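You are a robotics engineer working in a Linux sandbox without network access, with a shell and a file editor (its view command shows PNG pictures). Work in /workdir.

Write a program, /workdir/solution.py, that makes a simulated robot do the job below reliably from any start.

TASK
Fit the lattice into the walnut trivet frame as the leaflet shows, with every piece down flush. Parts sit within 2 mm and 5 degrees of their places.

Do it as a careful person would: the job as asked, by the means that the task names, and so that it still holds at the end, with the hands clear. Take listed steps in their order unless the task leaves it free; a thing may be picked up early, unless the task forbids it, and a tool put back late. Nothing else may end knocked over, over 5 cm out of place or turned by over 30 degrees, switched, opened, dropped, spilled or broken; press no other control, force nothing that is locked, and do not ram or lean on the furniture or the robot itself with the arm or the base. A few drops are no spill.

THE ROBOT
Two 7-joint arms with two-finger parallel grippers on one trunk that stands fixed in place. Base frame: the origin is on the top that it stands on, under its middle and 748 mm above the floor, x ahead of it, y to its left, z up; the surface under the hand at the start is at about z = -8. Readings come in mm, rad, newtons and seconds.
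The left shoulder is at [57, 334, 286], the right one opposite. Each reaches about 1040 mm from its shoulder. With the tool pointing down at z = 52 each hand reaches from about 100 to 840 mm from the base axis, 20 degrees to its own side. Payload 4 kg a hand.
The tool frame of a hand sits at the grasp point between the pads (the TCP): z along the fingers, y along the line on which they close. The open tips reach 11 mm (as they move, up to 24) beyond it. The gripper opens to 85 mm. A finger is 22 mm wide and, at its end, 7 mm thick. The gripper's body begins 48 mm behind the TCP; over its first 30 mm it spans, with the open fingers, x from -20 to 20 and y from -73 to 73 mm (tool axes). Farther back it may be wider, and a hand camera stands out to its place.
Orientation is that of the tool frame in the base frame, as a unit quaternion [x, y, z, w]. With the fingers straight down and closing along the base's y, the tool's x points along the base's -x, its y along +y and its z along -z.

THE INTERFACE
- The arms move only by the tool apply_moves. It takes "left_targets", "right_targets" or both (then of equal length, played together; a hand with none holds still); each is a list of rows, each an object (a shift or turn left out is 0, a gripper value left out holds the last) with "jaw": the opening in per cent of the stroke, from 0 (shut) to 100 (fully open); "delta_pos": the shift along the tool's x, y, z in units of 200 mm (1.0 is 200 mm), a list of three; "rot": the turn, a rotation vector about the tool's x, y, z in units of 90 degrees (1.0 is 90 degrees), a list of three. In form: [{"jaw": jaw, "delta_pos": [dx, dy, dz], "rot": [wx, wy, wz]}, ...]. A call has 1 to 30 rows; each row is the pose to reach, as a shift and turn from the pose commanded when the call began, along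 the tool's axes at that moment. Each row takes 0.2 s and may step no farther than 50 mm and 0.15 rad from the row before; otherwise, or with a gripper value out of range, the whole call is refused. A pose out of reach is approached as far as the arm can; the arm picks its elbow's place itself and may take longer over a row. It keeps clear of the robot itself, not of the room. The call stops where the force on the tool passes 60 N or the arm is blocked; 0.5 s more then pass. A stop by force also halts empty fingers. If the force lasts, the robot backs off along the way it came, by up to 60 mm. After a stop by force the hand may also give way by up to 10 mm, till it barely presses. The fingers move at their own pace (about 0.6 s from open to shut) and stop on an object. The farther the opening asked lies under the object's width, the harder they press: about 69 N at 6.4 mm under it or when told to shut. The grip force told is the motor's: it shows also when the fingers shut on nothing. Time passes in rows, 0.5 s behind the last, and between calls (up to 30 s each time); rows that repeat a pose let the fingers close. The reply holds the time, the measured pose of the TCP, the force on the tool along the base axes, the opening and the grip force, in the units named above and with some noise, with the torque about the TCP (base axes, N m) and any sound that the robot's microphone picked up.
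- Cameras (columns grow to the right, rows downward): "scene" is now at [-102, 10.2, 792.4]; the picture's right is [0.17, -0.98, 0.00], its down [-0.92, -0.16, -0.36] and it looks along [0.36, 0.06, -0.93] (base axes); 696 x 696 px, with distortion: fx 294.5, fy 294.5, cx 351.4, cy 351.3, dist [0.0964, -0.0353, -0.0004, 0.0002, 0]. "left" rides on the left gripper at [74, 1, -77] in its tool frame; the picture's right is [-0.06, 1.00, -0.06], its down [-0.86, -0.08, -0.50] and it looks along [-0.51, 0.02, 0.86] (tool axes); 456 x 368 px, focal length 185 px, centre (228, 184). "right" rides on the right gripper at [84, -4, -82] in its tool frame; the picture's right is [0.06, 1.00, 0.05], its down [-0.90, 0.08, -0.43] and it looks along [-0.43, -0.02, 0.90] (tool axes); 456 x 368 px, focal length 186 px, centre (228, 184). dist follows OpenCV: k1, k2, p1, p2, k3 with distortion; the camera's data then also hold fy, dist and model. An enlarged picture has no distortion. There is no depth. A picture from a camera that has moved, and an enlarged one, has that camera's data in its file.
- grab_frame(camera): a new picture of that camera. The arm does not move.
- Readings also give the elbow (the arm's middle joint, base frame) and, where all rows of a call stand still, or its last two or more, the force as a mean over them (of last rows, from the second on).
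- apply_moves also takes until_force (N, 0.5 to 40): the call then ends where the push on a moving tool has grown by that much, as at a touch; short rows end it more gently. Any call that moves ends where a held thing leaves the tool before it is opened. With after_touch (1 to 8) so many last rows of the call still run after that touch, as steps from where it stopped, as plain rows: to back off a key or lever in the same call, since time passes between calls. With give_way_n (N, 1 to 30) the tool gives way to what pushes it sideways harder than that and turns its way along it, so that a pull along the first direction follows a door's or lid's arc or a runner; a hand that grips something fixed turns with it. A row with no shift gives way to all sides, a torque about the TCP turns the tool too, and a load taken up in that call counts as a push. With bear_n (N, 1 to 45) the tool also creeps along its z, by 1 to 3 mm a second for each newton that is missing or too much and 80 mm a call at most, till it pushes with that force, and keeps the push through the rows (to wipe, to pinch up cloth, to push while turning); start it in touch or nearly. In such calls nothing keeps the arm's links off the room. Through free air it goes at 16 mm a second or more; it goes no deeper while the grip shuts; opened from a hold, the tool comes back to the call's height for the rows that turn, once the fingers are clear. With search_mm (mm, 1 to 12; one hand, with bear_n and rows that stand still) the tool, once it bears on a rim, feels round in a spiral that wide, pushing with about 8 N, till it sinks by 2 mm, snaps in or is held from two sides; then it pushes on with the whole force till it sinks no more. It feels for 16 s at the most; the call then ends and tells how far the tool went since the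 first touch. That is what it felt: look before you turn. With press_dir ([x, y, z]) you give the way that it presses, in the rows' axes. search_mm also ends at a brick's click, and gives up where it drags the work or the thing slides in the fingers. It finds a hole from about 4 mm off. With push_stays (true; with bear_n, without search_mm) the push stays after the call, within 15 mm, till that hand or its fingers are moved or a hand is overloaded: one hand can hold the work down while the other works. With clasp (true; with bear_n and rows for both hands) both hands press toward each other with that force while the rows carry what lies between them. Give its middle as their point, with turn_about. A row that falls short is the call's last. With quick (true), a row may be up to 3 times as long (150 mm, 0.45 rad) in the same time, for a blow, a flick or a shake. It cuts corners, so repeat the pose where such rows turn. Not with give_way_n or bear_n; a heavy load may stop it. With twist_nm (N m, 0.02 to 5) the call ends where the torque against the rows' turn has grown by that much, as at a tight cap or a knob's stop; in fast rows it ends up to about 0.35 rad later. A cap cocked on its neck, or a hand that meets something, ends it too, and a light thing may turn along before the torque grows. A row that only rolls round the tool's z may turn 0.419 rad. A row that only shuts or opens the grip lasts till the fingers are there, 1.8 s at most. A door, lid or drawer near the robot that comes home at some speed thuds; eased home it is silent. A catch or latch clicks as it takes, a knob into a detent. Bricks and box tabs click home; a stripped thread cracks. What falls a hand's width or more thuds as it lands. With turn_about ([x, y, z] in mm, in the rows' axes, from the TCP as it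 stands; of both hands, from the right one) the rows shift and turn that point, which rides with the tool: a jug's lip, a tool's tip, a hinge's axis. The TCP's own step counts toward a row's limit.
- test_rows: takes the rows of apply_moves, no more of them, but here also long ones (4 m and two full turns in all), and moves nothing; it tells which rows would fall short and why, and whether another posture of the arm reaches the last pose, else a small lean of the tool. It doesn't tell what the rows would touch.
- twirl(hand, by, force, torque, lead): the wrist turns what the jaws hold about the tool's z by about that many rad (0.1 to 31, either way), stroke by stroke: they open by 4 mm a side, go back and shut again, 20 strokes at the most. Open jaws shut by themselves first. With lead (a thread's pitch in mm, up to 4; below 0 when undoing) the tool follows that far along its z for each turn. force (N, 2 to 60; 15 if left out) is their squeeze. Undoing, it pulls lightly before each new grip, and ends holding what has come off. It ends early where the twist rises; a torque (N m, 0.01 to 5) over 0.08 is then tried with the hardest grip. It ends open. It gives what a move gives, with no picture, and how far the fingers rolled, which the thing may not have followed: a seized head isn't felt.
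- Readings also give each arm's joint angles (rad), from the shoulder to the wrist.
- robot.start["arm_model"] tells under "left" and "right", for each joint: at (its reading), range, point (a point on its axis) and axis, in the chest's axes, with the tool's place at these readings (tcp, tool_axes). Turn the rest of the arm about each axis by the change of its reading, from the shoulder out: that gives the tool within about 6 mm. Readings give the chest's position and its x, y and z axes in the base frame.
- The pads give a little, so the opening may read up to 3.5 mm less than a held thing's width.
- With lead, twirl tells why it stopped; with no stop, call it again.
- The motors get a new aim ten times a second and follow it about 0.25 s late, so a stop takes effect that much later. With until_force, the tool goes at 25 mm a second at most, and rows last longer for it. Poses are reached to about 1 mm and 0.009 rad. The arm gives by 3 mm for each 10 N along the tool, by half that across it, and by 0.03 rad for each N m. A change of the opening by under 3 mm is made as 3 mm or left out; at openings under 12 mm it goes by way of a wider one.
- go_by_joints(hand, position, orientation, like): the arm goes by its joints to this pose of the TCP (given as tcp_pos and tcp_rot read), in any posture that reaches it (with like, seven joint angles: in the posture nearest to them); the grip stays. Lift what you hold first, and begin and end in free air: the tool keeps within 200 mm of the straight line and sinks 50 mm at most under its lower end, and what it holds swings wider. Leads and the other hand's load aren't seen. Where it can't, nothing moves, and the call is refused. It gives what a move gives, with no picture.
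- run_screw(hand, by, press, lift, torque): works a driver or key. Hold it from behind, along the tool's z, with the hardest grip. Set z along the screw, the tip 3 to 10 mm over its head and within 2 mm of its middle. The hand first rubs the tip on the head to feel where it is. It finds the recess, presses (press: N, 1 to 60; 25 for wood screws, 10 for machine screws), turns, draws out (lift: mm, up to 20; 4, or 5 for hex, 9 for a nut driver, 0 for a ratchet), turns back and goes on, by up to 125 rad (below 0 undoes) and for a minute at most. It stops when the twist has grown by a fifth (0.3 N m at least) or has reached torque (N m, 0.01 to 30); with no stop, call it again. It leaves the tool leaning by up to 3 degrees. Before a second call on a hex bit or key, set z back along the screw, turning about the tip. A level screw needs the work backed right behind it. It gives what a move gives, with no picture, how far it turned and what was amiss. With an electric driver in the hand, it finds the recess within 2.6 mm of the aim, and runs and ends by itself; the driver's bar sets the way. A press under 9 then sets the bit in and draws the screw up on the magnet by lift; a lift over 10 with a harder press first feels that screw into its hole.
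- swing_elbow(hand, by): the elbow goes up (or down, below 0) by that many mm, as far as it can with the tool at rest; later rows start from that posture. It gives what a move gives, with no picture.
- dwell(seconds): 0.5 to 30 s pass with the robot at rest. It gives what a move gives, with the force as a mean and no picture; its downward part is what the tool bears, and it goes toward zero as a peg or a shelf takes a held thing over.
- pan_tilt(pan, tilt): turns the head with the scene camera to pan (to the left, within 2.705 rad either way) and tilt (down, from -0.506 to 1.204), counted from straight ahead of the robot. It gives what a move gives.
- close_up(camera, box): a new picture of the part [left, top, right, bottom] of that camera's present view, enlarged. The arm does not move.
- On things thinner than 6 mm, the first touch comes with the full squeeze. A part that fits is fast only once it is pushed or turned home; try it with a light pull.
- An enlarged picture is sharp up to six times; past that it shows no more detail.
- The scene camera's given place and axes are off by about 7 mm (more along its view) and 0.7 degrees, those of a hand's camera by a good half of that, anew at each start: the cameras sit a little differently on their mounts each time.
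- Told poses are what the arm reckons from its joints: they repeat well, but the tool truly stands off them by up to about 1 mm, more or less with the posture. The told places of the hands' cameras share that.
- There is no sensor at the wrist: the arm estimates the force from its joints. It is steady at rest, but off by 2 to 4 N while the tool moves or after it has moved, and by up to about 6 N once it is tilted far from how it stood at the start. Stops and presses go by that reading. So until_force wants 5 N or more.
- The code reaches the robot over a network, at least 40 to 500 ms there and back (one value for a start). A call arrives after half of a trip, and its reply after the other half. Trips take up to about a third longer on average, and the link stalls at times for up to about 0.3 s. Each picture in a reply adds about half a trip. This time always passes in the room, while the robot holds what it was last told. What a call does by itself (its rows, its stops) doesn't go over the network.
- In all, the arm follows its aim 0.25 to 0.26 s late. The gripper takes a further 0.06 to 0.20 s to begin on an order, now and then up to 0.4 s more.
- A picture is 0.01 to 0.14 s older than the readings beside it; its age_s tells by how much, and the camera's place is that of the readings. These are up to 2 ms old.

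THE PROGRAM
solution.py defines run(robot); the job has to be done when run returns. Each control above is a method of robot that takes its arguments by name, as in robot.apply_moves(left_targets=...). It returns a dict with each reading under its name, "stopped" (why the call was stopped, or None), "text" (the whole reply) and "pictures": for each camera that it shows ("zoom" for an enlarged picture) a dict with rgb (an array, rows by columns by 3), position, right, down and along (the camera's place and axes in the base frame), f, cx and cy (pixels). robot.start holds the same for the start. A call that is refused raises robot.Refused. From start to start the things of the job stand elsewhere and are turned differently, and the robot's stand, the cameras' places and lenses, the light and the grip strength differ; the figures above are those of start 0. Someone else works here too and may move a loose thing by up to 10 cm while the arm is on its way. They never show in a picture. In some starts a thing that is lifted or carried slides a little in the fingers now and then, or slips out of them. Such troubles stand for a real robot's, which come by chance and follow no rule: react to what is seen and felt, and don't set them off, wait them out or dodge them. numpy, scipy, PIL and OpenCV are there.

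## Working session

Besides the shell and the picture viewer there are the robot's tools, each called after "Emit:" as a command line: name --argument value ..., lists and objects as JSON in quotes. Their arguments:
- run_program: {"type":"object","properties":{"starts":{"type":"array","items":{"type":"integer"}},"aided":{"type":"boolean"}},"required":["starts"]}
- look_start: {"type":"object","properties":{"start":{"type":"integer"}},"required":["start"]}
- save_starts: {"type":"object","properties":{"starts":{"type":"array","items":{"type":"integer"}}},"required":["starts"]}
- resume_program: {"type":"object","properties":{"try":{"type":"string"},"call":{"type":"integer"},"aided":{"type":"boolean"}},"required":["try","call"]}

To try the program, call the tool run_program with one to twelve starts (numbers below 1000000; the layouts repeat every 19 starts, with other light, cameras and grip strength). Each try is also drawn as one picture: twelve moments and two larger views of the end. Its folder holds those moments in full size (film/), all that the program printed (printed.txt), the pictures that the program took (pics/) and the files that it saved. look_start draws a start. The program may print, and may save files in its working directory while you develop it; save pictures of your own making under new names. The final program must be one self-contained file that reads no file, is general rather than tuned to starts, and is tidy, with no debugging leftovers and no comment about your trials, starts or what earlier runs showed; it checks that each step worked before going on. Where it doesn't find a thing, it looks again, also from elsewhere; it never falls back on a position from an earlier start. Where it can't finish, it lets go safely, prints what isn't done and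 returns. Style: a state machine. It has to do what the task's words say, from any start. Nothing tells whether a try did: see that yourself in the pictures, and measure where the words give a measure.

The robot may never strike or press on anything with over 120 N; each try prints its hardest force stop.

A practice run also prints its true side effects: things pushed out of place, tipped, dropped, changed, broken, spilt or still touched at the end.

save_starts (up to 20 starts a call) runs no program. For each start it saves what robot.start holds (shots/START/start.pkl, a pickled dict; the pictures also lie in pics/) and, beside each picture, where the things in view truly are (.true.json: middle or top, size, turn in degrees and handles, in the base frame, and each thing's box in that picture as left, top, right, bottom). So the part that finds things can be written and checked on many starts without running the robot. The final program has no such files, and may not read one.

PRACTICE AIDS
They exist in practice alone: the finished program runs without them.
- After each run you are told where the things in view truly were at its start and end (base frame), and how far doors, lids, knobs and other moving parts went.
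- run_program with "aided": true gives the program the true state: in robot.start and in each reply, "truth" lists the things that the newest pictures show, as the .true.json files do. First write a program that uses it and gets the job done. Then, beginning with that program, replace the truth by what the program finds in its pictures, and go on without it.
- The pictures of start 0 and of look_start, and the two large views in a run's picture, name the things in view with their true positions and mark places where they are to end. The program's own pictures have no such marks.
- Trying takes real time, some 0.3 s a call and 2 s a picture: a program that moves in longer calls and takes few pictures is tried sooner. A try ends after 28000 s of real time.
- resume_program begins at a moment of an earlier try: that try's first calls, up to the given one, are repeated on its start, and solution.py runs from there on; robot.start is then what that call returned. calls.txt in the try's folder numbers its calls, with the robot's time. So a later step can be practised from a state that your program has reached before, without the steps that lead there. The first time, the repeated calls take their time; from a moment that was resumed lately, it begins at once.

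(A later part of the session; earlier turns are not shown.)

```bash
cd /workdir && ls && wc -l src/*.py && cat dev/build.sh && cat src/60_job.py
```

```text
dev
pics
runs
shots
solution.py
src
start0
   65 src/00_head.py
   64 src/10_kin.py
  165 src/15_shapes.py
   34 src/16_seats.py
   77 src/17_robot.py
  104 src/20_view.py
  253 src/25_fit.py
  304 src/30_survey.py
  119 src/40_rig.py
  305 src/50_plan.py
  431 src/60_job.py
 1921 total
#!/bin/bash
# usage: build.sh [extra files appended]
cd /workdir
python3 - "$@" <<'P'
import glob,sys
parts=[open(f).read().strip('\n') for f in sorted(glob.glob('src/*.py'))+sys.argv[1:]]
open('solution.py','w').write('\n\n\n'.join(parts)+'\n')
P
python3 -c "import ast;ast.parse(open('/workdir/solution.py').read())" && wc -l solution.py
# ---------------------------------------------------------------- the job

class Setback(Exception):
    """A step that didn't work."""


def require(condition, trouble):
    if not condition:
        raise Setback(trouble)


State = enum.Enum("State", "FIND_FRAME CALIBRATE SURVEY CHOOSE DRAG PICK INSPECT HAND_OVER INSERT PRESS "
                           "PUT_DOWN RECOVER FINISH DONE")

TABLE_TOP = block((-90, 350, 790), (-750, 0, 750), (0,))
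STEPS_PER_SEAT = 70


class Job:
    """The state machine. Each state is the method of its name, which returns the next state."""

    def __init__(self, robot):
        self.rig, self.troubles = Rig(robot), (Setback, robot.Refused, cv2.error, ValueError)
        self.arms = list(self.rig.arms.values())
        self.scene = self.planner = self.way = self.shift = None
        self.failed_picks, self.failed_handovers, self.unconfirmed, self.jammed = [], [], [], []
        self.setbacks_with_load, self.surveyed = 0, False

    def run(self):
        state, steps, most_fitted = State.FIND_FRAME, 0, 0
        while state is not State.DONE:
            try:
                state = getattr(self, state.name.lower())()
            except self.troubles as trouble:
                print(f"{state.name}: {trouble}")
                state = State.RECOVER
            fitted = len(self.scene.fitted) if self.scene else 0
            steps, most_fitted = 0 if fitted > most_fitted else steps + 1, max(fitted, most_fitted)
            if steps == STEPS_PER_SEAT and state is not State.DONE:
                state = State.FINISH

    # ------------------------------------------------------------ shared steps

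    @property
    def seat(self):
        return next((seat for seat in self.scene.seats if not seat.part), None)

    def seat_for(self, part):
        """The next seat, if the part is to go straight there."""
        return self.seat if part.kind == self.seat.kind and self.scene.strays() in ([], [part]) else None

    def travel(self, arm, q):
        barred = []
        while len(barred) < 4 and (route := self.planner.route(arm, q, barred)):
            for via in route:
                start, there = arm.q, arm.swing_to(via)
                self.check_load(arm)
                if not there:
                    barred.append((start, via))
                    break
            else:
                return
        raise Setback(f"the {arm.hand} arm has no clear way")

    def park(self, arm):
        if np.abs(arm.q - arm.rest).max() > 0.3 or gap(arm.tool, arm.kinematics.forward(arm.rest)[0][0])[0] > 10:
            self.travel(arm, arm.rest)
        if not arm.load and arm.opening < FULL_OPENING - 5:
            arm.set_jaws(FULL_OPENING)

    def overview(self):
        return [eye.look(TABLE_TOP, 0.65) for eye in (self.rig, *self.arms)]

    def views_from(self, arm, tools, points, grain):
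        """A view from the first of the tool poses that is within reach and clear, if there is one."""
        obstacles = self.planner.obstacles(arm)
        costs, postures = self.planner.reach(arm, tools, tools, obstacles)
        usable = np.isfinite(costs) & (self.planner.hand_room(tools, arm.opening, [*obstacles, arm.column]) > 18)
        if not usable.any() or not self.planner.route(arm, postures[usable.argmax()], []):
            return []
        self.travel(arm, postures[usable.argmax()])
        return [arm.look(points, grain)]

    def close_views(self, arm, points):
        return [arm.look(points, 0.25), self.rig.look(points, 0.5), arm.other.look(points, 0.5)]

    def measure_frame(self, views, others):
        """Fits the frame to the first view, and the other views to the frame."""
        fit = Fit(self.scene.frame, views, spread((3, 3, 1.5), (0.3, 0.3, 1)), [*others, *self.scene.fitted],
                  [FIXED] + [spread(1.5, 0.1)] * (len(views) - 1)).align(3).refine(1.5, 1.0, 0.6)
        self.note("frame", fit, np.array(fit.supports()), inv(self.scene.frame.pose) @ fit.body.pose)
        require(fit.support() > 0.45, "the frame isn't seen where it was")
        return fit

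    def measure_load(self, views, view_doubt):
        """Finds how the part lies in the fingers, in which it may have slid and turned."""
        arm, part = self.arm, self.arm.held()
        squeezed = np.abs(arm.load.pose[1, :3]) > 0.7
        doubt = spread(np.where(squeezed, 0.7, 3), np.where(squeezed, 4, 1.0))
        tips = arm.tool @ pose((tip_reach(arm.opening) - 4) * EZ)
        slides = sorted(itertools.product((0, 4, -4, 9, -9), (0, 4), (0, 4, -4, 10, -10)), key=np.linalg.norm)
        fits = []
        for x, z, swing in slides:
            start = tips @ pose((x, 0, z), rot(swing / part.shape.half[0] * EY)) @ inv(tips) @ part.pose
            fit = Fit(part.at(start), views, doubt, view_doubt=[FIXED] + [view_doubt] * (len(views) - 1))
            fits.append((end_support(fit.refine(3, 2, 1.2, 0.8, 0.5)), fit))
            if fits[-1][0] > 0.72:
                break
        support, fit = max(fits, key=lambda item: item[0])
        self.note("load", fit, support, len(fits), inv(part.pose) @ fit.body.pose)
        require(support > 0.45, "the part isn't seen in the fingers")
        arm.take(fit.body, arm.grip)

    def check_load(self, arm):
        require(not arm.load or arm.grips(arm.grip.width), "the part slipped out of the fingers")

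    def close_on(self, way, part):
        """Shuts the fingers; tells whether they hold the part, and opens them again if not."""
        arm = way.arm
        arm.set_jaws(0)
        if not arm.grips(way.hold.width):
            arm.set_jaws(max(way.opening, arm.opening + 6))
            return False
        arm.take(part, way.hold)
        self.arm = arm
        return True

    def let_go(self, arm, play, distance):
        """Opens the fingers a little and draws them off the part."""
        away = pose(distance * arm.held().pose[:3, :3] @ arm.grip.outward)
        arm.set_jaws(max(arm.grip.width + play, RELEASE_OPENING))
        arm.load = None
        arm.move(away @ arm.aim, step=12)

    # ------------------------------------------------------------ states

    def find_frame(self):
        """Takes the arms out of the head's view and looks round for the frame."""
        for arm in self.arms * 2:
            if np.abs(arm.q - arm.rest).max() > 0.3:
                arm.move(raised(arm.aim, max(380 - arm.aim[2, 3], 0)))
                arm.swing_to(arm.rest)
        for pan, tilt in ((0.0, 1.1), (0.3, 0.95), (-0.3, 0.95), (0.0, 1.2)):
            self.rig.turn_head(pan, tilt)
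            view = self.rig.look(TABLE_TOP, 0.9)
            if (found := find_frame(view)) and (fit := fit_jig(*found, [view])).support() > 0.45:
                self.scene = Scene(Kit(found[1] * fit.scale), fit.body.pose, fit.views)
                self.planner = Planner(self.rig, self.scene)
                return State.CALIBRATE
        print("The frame can't be found.")
        return State.FINISH

    def calibrate(self):
        """Views of the frame from several sides tell its size and place, and how the cameras sit on their mounts."""
        jig, views = self.scene.jig, []
        for arm in self.arms:
            out = jig.centre - arm.kinematics.points[0]
            for yaw, tilt in ((-1.3, 0.0), (1.3, -0.4), (1.3, 0.5)):
                facing = tool_down(jig.centre, np.arctan2(out[1], out[0]) + np.pi + SIDE[arm.hand] * yaw)
                tools = np.array([facing @ turn(share * tilt * EY) @ pose((-30, 0, -distance))
                                  for distance in (150, 200, 260) for share in (1, 0.5)])
                views += self.views_from(arm, tools, jig.corners(15), 0.4)
            self.park(arm)
        views = [eye.look(jig.corners(30), 0.6) for eye in (self.rig, *self.arms)] + views
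        frame_pose, scale = jig.pose, self.scene.kit.scale
        for count in (3, len(views)):
            fit = fit_jig(frame_pose, scale, views[:count])
            frame_pose, scale = fit.body.pose, scale * fit.scale
        self.note("cal", fit, np.array(fit.supports()), scale, frame_pose)
        require(fit.support() > 0.55, "the cameras don't agree on the frame")
        for name in fit.cameras:
            self.rig.cameras[name].correction = self.rig.cameras[name].correction @ fit.mount(name)
        self.scene.set_frame(Kit(scale), frame_pose)
        self.rig.calibrated = True
        return State.SURVEY

    def survey(self):
        """Looks over the whole table, and from further places if parts are missing."""
        scene = self.scene
        for arm in (self.arm, self.arm.other):
            self.park(arm)
        fit = Fit(scene.jig, self.overview(), FIXED, scene.fitted, spread(0.7, 0.08)).refine(2, 1, 0.7)
        if fit.support() < 0.4:
            return State.FIND_FRAME
        views = fit.views
        scene.find_fixtures(views)
        scene.take_stock(views)
        self.note("survey", fit, np.array(fit.supports()), len(scene.loose))
        for x, y, yaw in ((420, 200, 0.0), (240, 20, -1.2), (120, 600, 1.5), (580, 430, 0.0)):
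            if scene.lacks_parts():
                for arm in self.arms:
                    side = SIDE[arm.hand]
                    tools = np.array([tool_down((x, side * y, z), np.pi + side * yaw) for z in (330, 400)])
                    views = views + self.views_from(arm, tools, block(300, 350, (0,)) + (x, side * y, 0), 0.6)
                    self.park(arm)
                scene.take_stock(views)
                self.note("more", None, len(scene.loose))
        self.surveyed = True
        return State.CHOOSE

    def choose(self):
        """Picks the part to handle next, and the way to take it."""
        scene, seat = self.scene, self.seat
        if seat is None:
            return State.FINISH if self.surveyed else State.SURVEY

        def times(poses, part):
            return sum(gap(part.pose, other)[0] < 4 for other in poses)

        scene.loose = [part for part in scene.loose if times(self.unconfirmed, part) < 3]
        for part in scene.loose:
            if seat.has_entered(scene.frame.pose, part) and not times(self.jammed, part):
                self.jammed.append(part.pose)
                scene.loose.remove(part)
                return State.PRESS
        matching = [part for part in scene.loose if part.kind == seat.kind]
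        for parts in (scene.strays(), matching):
            ways = [self.planner.pickup(arm, part, self.seat_for(part), self.failed_picks)
                    for arm in self.arms for part in parts]
            self.way = min(ways, default=NO_WAY, key=lambda way: way.cost + 0.4 * (way.arm is not self.arm)
                           + (3 * times(self.unconfirmed, way.part) if way else 0))
            if self.way and len(self.failed_picks) < 4:
                return State.PICK
            for part in parts:
                way, self.shift = self.planner.drag(part, self.seat_for(part))
                if way:
                    self.way, self.failed_picks = way, []
                    return State.DRAG
            if self.way:
                return State.PICK
        if not self.surveyed:
            return State.SURVEY
        print(f"No part for the {seat.name} can be {'reached' if matching else 'found'}.")
        return State.FINISH

    def drag(self):
        """Draws a part out from where the fingers can't get round it."""
        arm, tool, self.surveyed = self.way.arm, self.way.target, False
        self.park(arm.other)
        self.arm = arm
        arm.set_jaws(0)
        self.travel(arm, self.way.q)
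        arm.move(raised(tool, 6), until_force=6)
        arm.move(raised(tool, -4), step=1.2, until_force=6)
        self.note("drag", None, self.shift, inv(tool) @ arm.tool)
        require(abs(arm.tool[2, 3] - tool[2, 3]) < 3, "the finger tips didn't come down on the part")
        arm.move(pose(self.shift) @ arm.aim, step=4, bear_n=5)
        self.note("dragged", None, inv(tool) @ arm.tool)
        arm.move(raised(arm.aim, HOVER), step=12)
        return State.SURVEY

    def pick(self):
        """Looks at the part from just above it, then takes it."""
        way, self.surveyed = self.way, False
        arm, hold, part = way.arm, way.hold, way.part
        self.failed_picks.append((arm.hand, way.target @ hold.tool))
        self.park(arm.other)
        self.arm = arm
        arm.set_jaws(way.opening)
        self.travel(arm, way.q)
        fit = self.scene.refit(part, [arm.look(part.corners(15), 0.3), self.rig.look(part.corners(15), 0.5)])
        self.note("pre", fit, end_support(fit), inv(part.pose) @ fit.body.pose)
        if end_support(fit) < 0.45:
            self.unconfirmed.append(part.pose)
            raise Setback("the part isn't where it was")
        if gap(part.pose, fit.body.pose)[1] > 20:
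            part.pose = fit.body.pose
            return State.CHOOSE
        target = fit.body.pose @ inv(part.pose) @ way.target
        if arm.move(target @ hold.backed_off(32), step=20) and arm.move(target @ hold.backed_off(4 * hold.to_ground), until_force=7) \
                and hold.to_ground:
            arm.move(target @ hold.backed_off(-3), step=1.2, until_force=6)
            self.note("touch", None, inv(target @ hold.tool) @ arm.tool)
            arm.move(raised(arm.aim, 0.8 + tip_reach(hold.width) - tip_reach(way.opening)))
        self.note("at", None, inv(target @ hold.tool) @ arm.tool)
        require(gap(arm.tool, target @ hold.tool)[0] < 2.8, "the fingers met something on the way down")
        require(self.close_on(way, part.at(target)), "the fingers didn't close on the part")
        self.scene.loose.remove(part)
        self.setbacks_with_load, self.failed_handovers = 0, []
        arm.move(raised(arm.aim, HOVER), step=15)
        self.check_load(arm)
        return State.INSPECT

    def inspect(self):
        """Looks at the part in the fingers, and decides whether this hold will do."""
        arm = self.arm
        self.measure_load(self.close_views(arm, arm.held().corners(22)), spread(1, 0.08))
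        if not self.seat_for(arm.load):
            return State.PUT_DOWN
        self.way = self.planner.seatings(arm, [arm.grip], self.seat)[0]
        return State.INSERT if self.way else State.HAND_OVER

    def hand_over(self):
        """Passes the part to the other hand, which takes it the way it has to go in."""
        giver, taker = self.arm, self.arm.other
        ways = self.planner.handover(giver, self.seat, self.failed_handovers)
        require(ways, "the hands have no place to meet")
        give, take = ways
        self.failed_handovers.append(take.hold)
        self.note("meet", None, give.target, take.hold.tool, giver.grip.tool)
        self.travel(giver, give.q)
        taker.set_jaws(take.opening)
        self.travel(taker, take.q)
        self.check_load(giver)
        self.measure_load(self.close_views(taker, giver.held().corners(22)), spread(1, 0.08))
        part = giver.held()
        if not (taker.move(part.pose @ take.hold.backed_off(40), step=20)
                and taker.move(part.pose @ take.hold.tool, until_force=7) and self.close_on(take, part)):
            taker.move(part.pose @ take.hold.backed_off(HOVER), step=15)
            self.park(taker)
            raise Setback("the other hand didn't get hold of the part")
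        self.note("both", None, giver.read("ft_force"))
        self.let_go(giver, 10, HOVER)
        self.park(giver)
        self.check_load(taker)
        return State.INSPECT

    def insert(self):
        """Measures the part against the frame just above its seat, and lowers it in."""
        arm, scene, height = self.arm, self.scene, self.scene.kit.height
        self.park(arm.other)
        self.travel(arm, self.way.q)
        arm.move(raised(self.way.target @ arm.grip.tool, height + 16), step=20)
        self.check_load(arm)
        views = self.close_views(arm, np.concatenate([scene.frame.corners(8), arm.held().corners(15)]))
        fit = self.measure_frame(views, [arm.held()])
        self.measure_load(fit.views, spread(0.2, 0.01))
        tool = self.seat.nearest(fit.body.pose, self.way.target) @ arm.grip.tool
        lifts = np.arange(0.0, height - 3)
        rooms = self.planner.hand_room(np.array([raised(tool, lift) for lift in lifts]), RELEASE_OPENING,
                                       [fit.body, *scene.fitted])
        goal = raised(tool, lifts[rooms < 1.2].max(initial=-0.5) + 1)
        require(arm.move(raised(tool, height + 4), step=8), "the hand didn't get over the seat")
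        for x, y in ((0, 0), (1, 0), (-1, 0), (0, 1), (0, -1)):
            aside = pose(1.3 * self.way.target[:3, :2] @ (x, y))
            if x or y:
                arm.move(aside @ raised(tool, arm.tool[2, 3] - tool[2, 3] + 2), step=2)
            there = arm.move(aside @ goal, step=2, until_force=8)
            self.note("down", None, there, inv(tool) @ goal, inv(tool) @ arm.tool)
            self.check_load(arm)
            if there or arm.tool[2, 3] - tool[2, 3] < 0.35 * height:
                break
        else:
            raise Setback("the part doesn't go into its seat")
        self.let_go(arm, 0, 34)
        return State.PRESS

    def press(self):
        """Presses the part home with the shut fingers, feels that it is flush and looks that it is in its place."""
        scene, seat, self.surveyed = self.scene, self.seat, False
        part = Body(scene.kit.parts[seat.kind], scene.frame.pose @ seat.pose, seat.kind)
        spots = (-Kit.PITCH, Kit.PITCH) if seat.kind == "strip" else (0,)
        points = apply(part.pose, np.outer(spots, EX) * scene.kit.scale) + scene.kit.height / 2 * EZ
        way = self.planner.fingertip(self.arm, points) or self.planner.fingertip(self.arm.other, points)
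        require(way, "no hand can press the part")
        arm = way.arm
        self.park(arm.other)
        self.arm = arm
        arm.set_jaws(0)
        self.travel(arm, way.q)
        heights = []
        for point in points:
            tool = pose(point - points[0]) @ way.target
            arm.move(raised(tool, 18))
            for force in (12, 30):
                arm.move(raised(tool, -force / 3), step=2, until_force=force)
                if arm.tool[2, 3] - tool[2, 3] < 0.6:
                    break
            heights.append(arm.tool[2, 3] - tool[2, 3])
            self.note("press", None, inv(tool) @ arm.tool)
            arm.move(raised(tool, 18 if len(heights) < len(points) else HOVER))
        frame = self.measure_frame([arm.look(scene.frame.corners(8), 0.35), self.rig.look(scene.frame.corners(8), 0.6)], [part])
        part = part.at(frame.body.pose @ seat.pose)
        fit = Fit(part, frame.views, spread((2, 2, 0.5), (0.5, 1, 3)), [frame.body, *scene.fitted], FIXED).refine(2, 1, 0.6)
        distance, angle = gap(part.pose, fit.body.pose)
        proud = max(heights) + scene.frame.centre[2] - frame.body.centre[2]
        self.note("seated", fit, fit.support(), proud, inv(part.pose) @ fit.body.pose)
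        require(fit.support() > 0.5 and distance < 1.8 and angle < 4, f"the {seat.name} isn't seen in its place")
        require(proud < 1.3, f"the {seat.name} stands {proud:.1f} mm proud")
        print(f"The {seat.name} is in.")
        seat.part, self.failed_picks, self.jammed = part, [], []
        return State.CHOOSE

    def put_down(self):
        """Sets the part on a clear spot of the table."""
        arm = self.arm
        way = self.planner.free_spot(arm)
        require(way, "there is no clear spot for the part")
        self.travel(arm, way.q)
        arm.move(raised(way.target @ arm.grip.tool, -3), step=3, until_force=6)
        self.let_go(arm, 8, HOVER)
        return State.SURVEY

    def recover(self):
        """Gets the hands up off the work, then goes on from what they hold."""
        if not self.rig.calibrated:
            return State.FIND_FRAME
        for arm in self.arms:
            if arm.load and not arm.grips(arm.grip.width):
                arm.load = None
                arm.set_jaws(max(arm.opening + 6, RELEASE_OPENING))
            if (rise := self.scene.frame.centre[2] + 70 - arm.tool[2, 3]) > 3:
                arm.move(raised(arm.aim, rise), step=12)
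        if not self.arm.load:
            return State.SURVEY
        self.setbacks_with_load += 1
        return State.INSPECT if self.setbacks_with_load < 3 else State.PUT_DOWN

    def finish(self):
        """Lets go, takes the hands clear and tells what isn't done."""
        if self.scene is None:
            print("Not done: nothing is fitted.")
            return State.DONE
        try:
            if self.arm.load:
                self.put_down()
            for arm in (self.arm, self.arm.other):
                self.park(arm)
        except self.troubles as trouble:
            print(f"FINISH: {trouble}")
            if self.arm.load:
                self.arm.move(raised(self.arm.aim, self.scene.table_z - self.arm.aim[2, 3]), until_force=6)
                self.let_go(self.arm, 8, HOVER)
        missing = [seat.name for seat in self.scene.seats if not seat.part]
        print("Not done: " + ", ".join(missing) + "." if missing else "Done: every piece is in and down flush.")
        return State.DONE


def run(robot):
    Job(robot).run()
```

```bash
cd /workdir && cat src/00_head.py src/15_shapes.py src/16_seats.py src/17_robot.py
```

```text
"""Fits the lattice into the walnut trivet frame, in the order that the leaflet shows."""

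import collections
import enum
import functools
import heapq
import itertools
from dataclasses import dataclass, field, replace

import cv2
import numpy as np
from scipy import ndimage
from scipy.spatial import ConvexHull
from scipy.spatial.transform import Rotation

HANDS = ("left", "right")
OTHER = {"left": "right", "right": "left"}
SIDE = {"left": 1.0, "right": -1.0}
EX, EY, EZ = np.eye(3)


# ---------------------------------------------------------------- poses (4 x 4 matrices, mm)

def rot(vector):
    return Rotation.from_rotvec(vector).as_matrix()


def rotvec(matrix):
    return Rotation.from_matrix(matrix[..., :3, :3]).as_rotvec()


def pose(position=(0.0, 0.0, 0.0), axes=None):
    out = np.eye(4)
    out[:3, 3] = position
    if axes is not None:
        out[:3, :3] = axes
    return out


def turn(vector):
    return pose(axes=rot(vector))


def inv(a):
    return pose(-a[:3, :3].T @ a[:3, 3], a[:3, :3].T)


def apply(a, points):
    return np.asarray(points) @ a[:3, :3].T + a[:3, 3]


def unit(v):
    return v / np.maximum(np.linalg.norm(v, axis=-1, keepdims=True), 1e-9)


def gap(a, b):
    """Distance (mm) and angle (degrees) between two poses."""
    return np.linalg.norm(a[:3, 3] - b[:3, 3]), np.degrees(np.linalg.norm(rotvec(inv(a) @ b)))


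FINGERS_DOWN = turn(np.pi * EY)


def tool_down(position, yaw):
    return pose(position) @ turn(yaw * EZ) @ FINGERS_DOWN
# ---------------------------------------------------------------- shapes

def block(x, y, z):
    """Corners of a box; a single number stands for plus and minus that."""
    return np.array(list(itertools.product(*[s if np.ndim(s) else (-s, s) for s in (x, y, z)])), float)


def quarter(points, k):
    return points @ rot(k * np.pi / 2 * EZ).T


class Shape:
    """A union of convex pieces, with points along the edges that a picture can show."""

    def __init__(self, pieces, spacing=None):
        self.pieces = [np.asarray(piece, float) for piece in pieces]
        self.corners = np.concatenate(self.pieces)
        self.half = np.ptp(self.corners, axis=0) / 2
        self.middle = self.corners.min(0) + self.half
        faces = [np.unique(ConvexHull(piece).equations.round(5) + 0.0, axis=0) for piece in self.pieces]
        self.planes = np.array([np.resize(face, (max(map(len, faces)), 4)) for face in faces])
        if spacing:
            edges = [edge for piece, face in zip(self.pieces, faces) for edge in self.edges_of(piece, face, spacing)]
            self.points, self.tangents, self.normals = (np.concatenate(column) for column in zip(*edges))

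    def edges_of(self, piece, faces, spacing):
        on = np.abs(piece @ faces[:, :3].T + faces[:, 3]) < 0.02
        for i, j in itertools.combinations(range(len(faces)), 2):
            ends, normals = piece[on[:, i] & on[:, j]], faces[[i, j], :3]
            if len(ends) < 2 or normals[0] @ normals[1] > 0.99:
                continue
            tangent = unit(np.cross(*normals))
            a, b = ends[np.argmin(ends @ tangent)], ends[np.argmax(ends @ tangent)]
            length = np.linalg.norm(b - a)
            if length < 2.5:
                continue
            count = max(2, round(length / spacing))
            points = a + np.outer((np.arange(count) + 0.5) / count, b - a)
            real = np.ones(count, bool)
            for normal, other in (normals, normals[::-1]):
                beyond = points + 0.3 * unit(other - (other @ normal) * normal)
                real &= (self.distance(beyond - 0.03 * normal) > 0) | (self.distance(beyond + 0.03 * normal) < 0)
            yield points[real], np.tile(tangent, (real.sum(), 1)), np.tile(normals, (real.sum(), 1, 1))

    def distance(self, points):
        """A lower bound of the points' distances from the shape, below zero inside it."""
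        flat = points.reshape(-1, 3)
        bound = np.linalg.norm(np.maximum(np.abs(flat - self.middle) - self.half, 0), axis=1)
        near = bound < (15 if len(self.pieces) > 3 else np.inf)
        sides = flat[near] @ self.planes[..., :3].transpose(1, 2, 0) + self.planes[..., 3].T[:, None]
        bound[near] = np.maximum(sides.max(0).min(-1), np.where(bound[near] > 0, bound[near], -np.inf))
        return bound.reshape(points.shape[:-1])

    def hides(self, points, eye, grown=-0.15):
        """Which points have the shape between them and the eye."""
        normals, offsets = self.planes[..., :3].transpose(1, 2, 0), self.planes[..., 3].T[:, None] - grown
        near, far = points @ normals + offsets, eye[None] @ normals + offsets
        cut = near / np.where(near == far, 1e-9, near - far)
        enter = np.where(near > 0, np.where(far > 0, 2.0, cut), 0.0).max(0)
        leave = np.where((near <= 0) & (far > 0), cut, 1.0).min(0)
        return (enter < leave).any(-1)


@dataclass(eq=False)
class Body:
    shape: Shape
    pose: np.ndarray
    kind: str = ""

    @property
    def centre(self):
        return self.pose[:3, 3]

    def corners(self, margin=0.0):
        low, high = self.shape.corners.min(0) - margin, self.shape.corners.max(0) + margin
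        return apply(self.pose, block(*zip(low, high)))

    def distance(self, points):
        return self.shape.distance(apply(inv(self.pose), points))

    def hides(self, points, eye, grown=-0.15):
        back = inv(self.pose)
        return self.shape.hides(apply(back, points), apply(back, eye), grown)

    def at(self, new_pose):
        return Body(self.shape, new_pose, self.kind)

    def paint(self, view, image, value):
        for piece in self.shape.pieces:
            pixels, depth = view.project(apply(self.pose, piece))
            if depth.min() > 5:
                cv2.fillConvexPoly(image, cv2.convexHull(np.int32(pixels * 8)), value, shift=3)


def bevelled(x, y, z, bevel, sides):
    """A box whose top edges at the given ends (low x, high x) are bevelled."""
    top = (x[0] + bevel * sides[0], x[1] - bevel * sides[1])
    return np.concatenate([block(x, y, (z[0], z[1] - bevel)), block(top, y, (z[1],))])


class Kit:
    """The kit's proportions. Its size is measured on the frame, whose origin is the middle of its rim."""

    HEIGHT, THICK, PITCH = 19.0, 6.0, 62.0
    OUTER, INNER, FRAME_HEIGHT = 104.0, 90.0, 24.0
    BOARD, BOARD_HEIGHT = 128.0, 12.0
    STRIP, BRACE, SLOT, BEVEL = 95.0, 39.0, 3.3, 1.2
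    TAPER, TAPER_HEIGHT = 1.0, 2.3

    def __init__(self, scale):
        self.scale = scale
        self.height, self.thick = self.HEIGHT * scale, self.THICK * scale
        self.rim_height = (self.FRAME_HEIGHT + self.BOARD_HEIGHT) * scale
        self.frame = self.shape(self.frame_pieces(), 6.0)
        self.jig = self.shape(self.frame_pieces() + self.jig_pieces(), 8.0)
        self.parts = {"strip": self.shape(self.strip_pieces(), 6.0),
                      "red": self.shape(self.notched_brace_pieces(), 4.0),
                      "cherry": self.shape([np.concatenate([self.brace_end(1), self.brace_end(-1)])], 4.0)}
        self.holders = [self.shape(self.holder_pieces(100, (-70, 70), 8, (-75, -25, 25, 75)), 10.0),
                        self.shape(self.holder_pieces(80, (-77, -27, 27, 77), 5, (-55, 0, 55)), 10.0)]

    def shape(self, pieces, spacing=None):
        return Shape([piece * self.scale for piece in pieces], spacing)

    def slotted(self, end, y, z):
        near, far = self.PITCH / 2 - self.SLOT, self.PITCH / 2 + self.SLOT
        spans = (((-end, -far), (0, 1)), ((-near, near), (1, 1)), ((far, end), (1, 0)))
        return [bevelled(x, y, z, self.BEVEL, sides) for x, sides in spans]

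    def frame_pieces(self):
        wall, back = (-self.HEIGHT, 0), self.STRIP + 0.7
        side = [block(self.OUTER, (back, self.OUTER), wall)] + self.slotted(back, (self.INNER, back), wall)
        floor = block(self.OUTER, self.OUTER, (-self.FRAME_HEIGHT, -self.HEIGHT))
        return [floor] + [quarter(piece, k) for k in range(4) for piece in side]

    def jig_pieces(self):
        top = -self.FRAME_HEIGHT
        cleat = block(60, (self.OUTER + 1, self.OUTER + 21), (top, top + 10))
        return [block(self.BOARD, self.BOARD, (top - self.BOARD_HEIGHT, top))] + [quarter(cleat, k) for k in range(4)]

    def strip_pieces(self):
        lower = block(self.STRIP, self.THICK / 2, (-self.HEIGHT / 2, 0))
        return [lower] + self.slotted(self.STRIP, self.THICK / 2, (0, self.HEIGHT / 2))

    def brace_end(self, sign):
        """Corners of a brace's pointed end, which is bevelled above and below."""
        corners = []
        for inset, z in ((0, self.HEIGHT / 2 - self.TAPER_HEIGHT), (self.TAPER, self.HEIGHT / 2)):
            tip, half = self.BRACE - inset * np.sqrt(2), self.THICK / 2 - inset
            corners += [block((sign * tip,), (0,), z), block((sign * (tip - half),), half, z)]
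        return np.concatenate(corners)

    def notched_brace_pieces(self):
        half, top = self.THICK / 2, self.HEIGHT / 2
        keel = np.concatenate([block(self.SLOT, half, (self.TAPER_HEIGHT - top, 0)), block(self.SLOT, half - self.TAPER, (-top,))])
        cheek = np.concatenate([self.brace_end(1), block((self.SLOT,), half, top - self.TAPER_HEIGHT),
                                block((self.SLOT,), half - self.TAPER, (-top,)),
                                block((self.SLOT + self.BEVEL,), half - self.TAPER, (top,))])
        return [keel, cheek, cheek * (-1, 1, 1)]

    @staticmethod
    def holder_pieces(depth, ribs, width, slots):
        cuts = [-depth] + [slot + side for slot in slots for side in (-3.5, 3.5)] + [depth]
        return [block(105, depth, (0, 9))] + [block((rib - width, rib + width), span, (9, 16))
                                              for rib in ribs for span in zip(cuts[::2], cuts[1::2])]
# ---------------------------------------------------------------- what the leaflet shows

@dataclass(eq=False)
class Seat:
    """A part's place in the frame's axes, and the part once it is known to be down in it."""
    name: str
    kind: str
    pose: np.ndarray
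    part: Body = None

    def poses(self, frame_pose):
        rolls = (0.0, np.pi) if self.kind == "cherry" else (0.0,)
        return [frame_pose @ self.pose @ turn(yaw * EZ) @ turn(roll * EX) for yaw in (0.0, np.pi) for roll in rolls]

    def nearest(self, frame_pose, part_pose):
        return min(self.poses(frame_pose), key=lambda option: gap(option, part_pose)[1])

    def has_entered(self, frame_pose, part):
        target = self.nearest(frame_pose, part.pose)
        along, across, up = np.abs(apply(inv(target), part.centre))
        return part.kind == self.kind and gap(target, part.pose)[1] < 14 and along < 3 and across < 2.5 and up < 15


def leaflet_steps(kit):
    """The seats in the leaflet's order."""
    def seat(name, kind, x, y, degrees, notch_down=False):
        place = np.array([x * Kit.PITCH, y * Kit.PITCH, -Kit.HEIGHT / 2]) * kit.scale
        return Seat(name, kind, pose(place) @ turn(np.radians(degrees) * EZ) @ turn(notch_down * np.pi * EX))

    rows, columns = (("far", 1), ("near", -1)), (("left", -1), ("right", 1))
    return [*(seat(f"{row} lower strip", "strip", 0, y / 2, 0) for row, y in rows),
            *(seat(f"{column} upper strip", "strip", x / 2, 0, 90, True) for column, x in columns),
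            seat("lower red brace", "red", 0, 0, 45), seat("upper red brace", "red", 0, 0, -45, True),
            *(seat(f"{row} {column} corner brace", "cherry", x, y, -45 * x * y) for row, y in rows for column, x in columns)]
# ---------------------------------------------------------------- the robot's own bulk

@dataclass(eq=False)
class Balls:
    centres: np.ndarray
    radii: np.ndarray

    def corners(self, margin=0.0):
        reach = self.radii[:, None] + margin
        return block(*zip((self.centres - reach).min(0), (self.centres + reach).max(0)))

    def distance(self, points):
        flat = points.reshape(-1, 3)
        squares = (flat ** 2).sum(1)[:, None] - 2 * flat @ self.centres.T + (self.centres ** 2).sum(1)
        return (np.sqrt(np.abs(squares)) - self.radii).min(1).reshape(points.shape[:-1])

    def hides(self, points, eye):
        rays, centres = points - eye, self.centres - eye
        along = np.clip(unit(rays) @ centres.T, 0, np.linalg.norm(rays, axis=1)[:, None])
        return (np.linalg.norm(along[..., None] * unit(rays)[:, None] - centres, axis=2) < self.radii).any(1)

    def paint(self, view, image, value):
        directions = unit(block((-1, -0.4, 0.4, 1), (-1, -0.4, 0.4, 1), (-1, -0.4, 0.4, 1)))
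        for centre, radius in zip(self.centres, self.radii):
            pixels, depth = view.project(centre + radius * directions)
            if depth.min() > 5:
                cv2.fillConvexPoly(image, cv2.convexHull(np.int32(pixels)), value)


MAST = Body(Shape([block(62, 62, (-20, 85)), block((-112, 88), 28, (82, 108)),
                   np.concatenate([block(24, 24, (100,)), block((-170, -120), 24, (780,))])]), np.eye(4), "mast")
ARM_FEET = Body(Shape([block((4, 116), (side * 274, side * 386), (-20, 3)) for side in (1, -1)]), np.eye(4), "foot")
FULL_OPENING = 85.0
PAD_HALF = 11.0


def tip_reach(opening):
    """How far the finger tips stand beyond the TCP."""
    return np.sqrt(57.0 ** 2 - ((opening - 12) / 2) ** 2) - 33.0


@functools.lru_cache(maxsize=None)
def hand_shape(opening):
    y, z = opening / 2, tip_reach(opening)
    finger = [block(PAD_HALF, (y, y + 7), (z - 38, z)), block(8, (y + 7, y + 13.5), (z - 38, z - 6)),
              np.concatenate([block(14, (y + 1, y + 18), (z - 35,)), block(20, (y + 1, y + 35), (z - 46,)),
                              block(20, (8, 67 + 0.07 * opening), (-76, -60))])]
    body = [block(22, 36, (-80, -48)), block((-52, 40), 43, (-170, -76)), block((40, 88), 48, (-170, -128)),
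            np.concatenate([block((92, 108), 18, (-112, -88)), block((40,), 8, (-125, -108))])]
    return Shape(finger + [piece * (1, -1, 1) for piece in finger] + body, 22.0)


@functools.lru_cache(maxsize=None)
def hand_points(opening):
    """Points on the hand and its camera, close-set near the finger tips."""
    y, z = opening / 2, tip_reach(opening)
    across = tuple(np.linspace(-1, 1, 5))
    finger = np.concatenate([block(across, (y, y + 3.5, y + 7), (z, z - 12)) * (PAD_HALF, 1, 1),
                             block((-8, 0, 8), (y + 13.5,), (z - 6, z - 20))])
    camera, flanks = block((62, 100), 18, (-76,)), block((-52, -6, 40), (-43, 0, 43), (-145, -120, -98))
    shape = hand_shape(opening)
    return np.concatenate([finger, finger * (1, -1, 1), shape.corners, shape.points, camera, flanks])


def arm_balls(joints, tools):
    """Centres and radii of balls that cover an arm down to the hand, for many postures."""
    foot, wrist_end = joints[:, 0] - 120 * EZ, tools[:, :3, 3] - 195 * tools[:, :3, 2]
    links = ((foot, joints[:, 1], (52, 52, 52, 52, 55, 62, 72)), (joints[:, 1], joints[:, 3], (72, 70, 62, 54, 52, 54, 62, 68, 70)),
             (joints[:, 3], joints[:, 5], (70, 64, 54, 46, 46, 52, 58)), (joints[:, 5], wrist_end, (58, 54, 46, 42)))
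    centres = [a + (b - a) * t for a, b, radii in links for t in np.linspace(0, 1, len(radii))]
    return np.stack(centres, 1), np.concatenate([radii for _, _, radii in links]).astype(float)


def arm_bulk(kinematics, q, opening, tool=None):
    tools, joints, _ = kinematics.forward(q)
    centres, radii = arm_balls(joints, tools)
    return [Balls(centres[0], radii), Body(hand_shape(round(opening)), tools[0] if tool is None else tool, "hand")]
```

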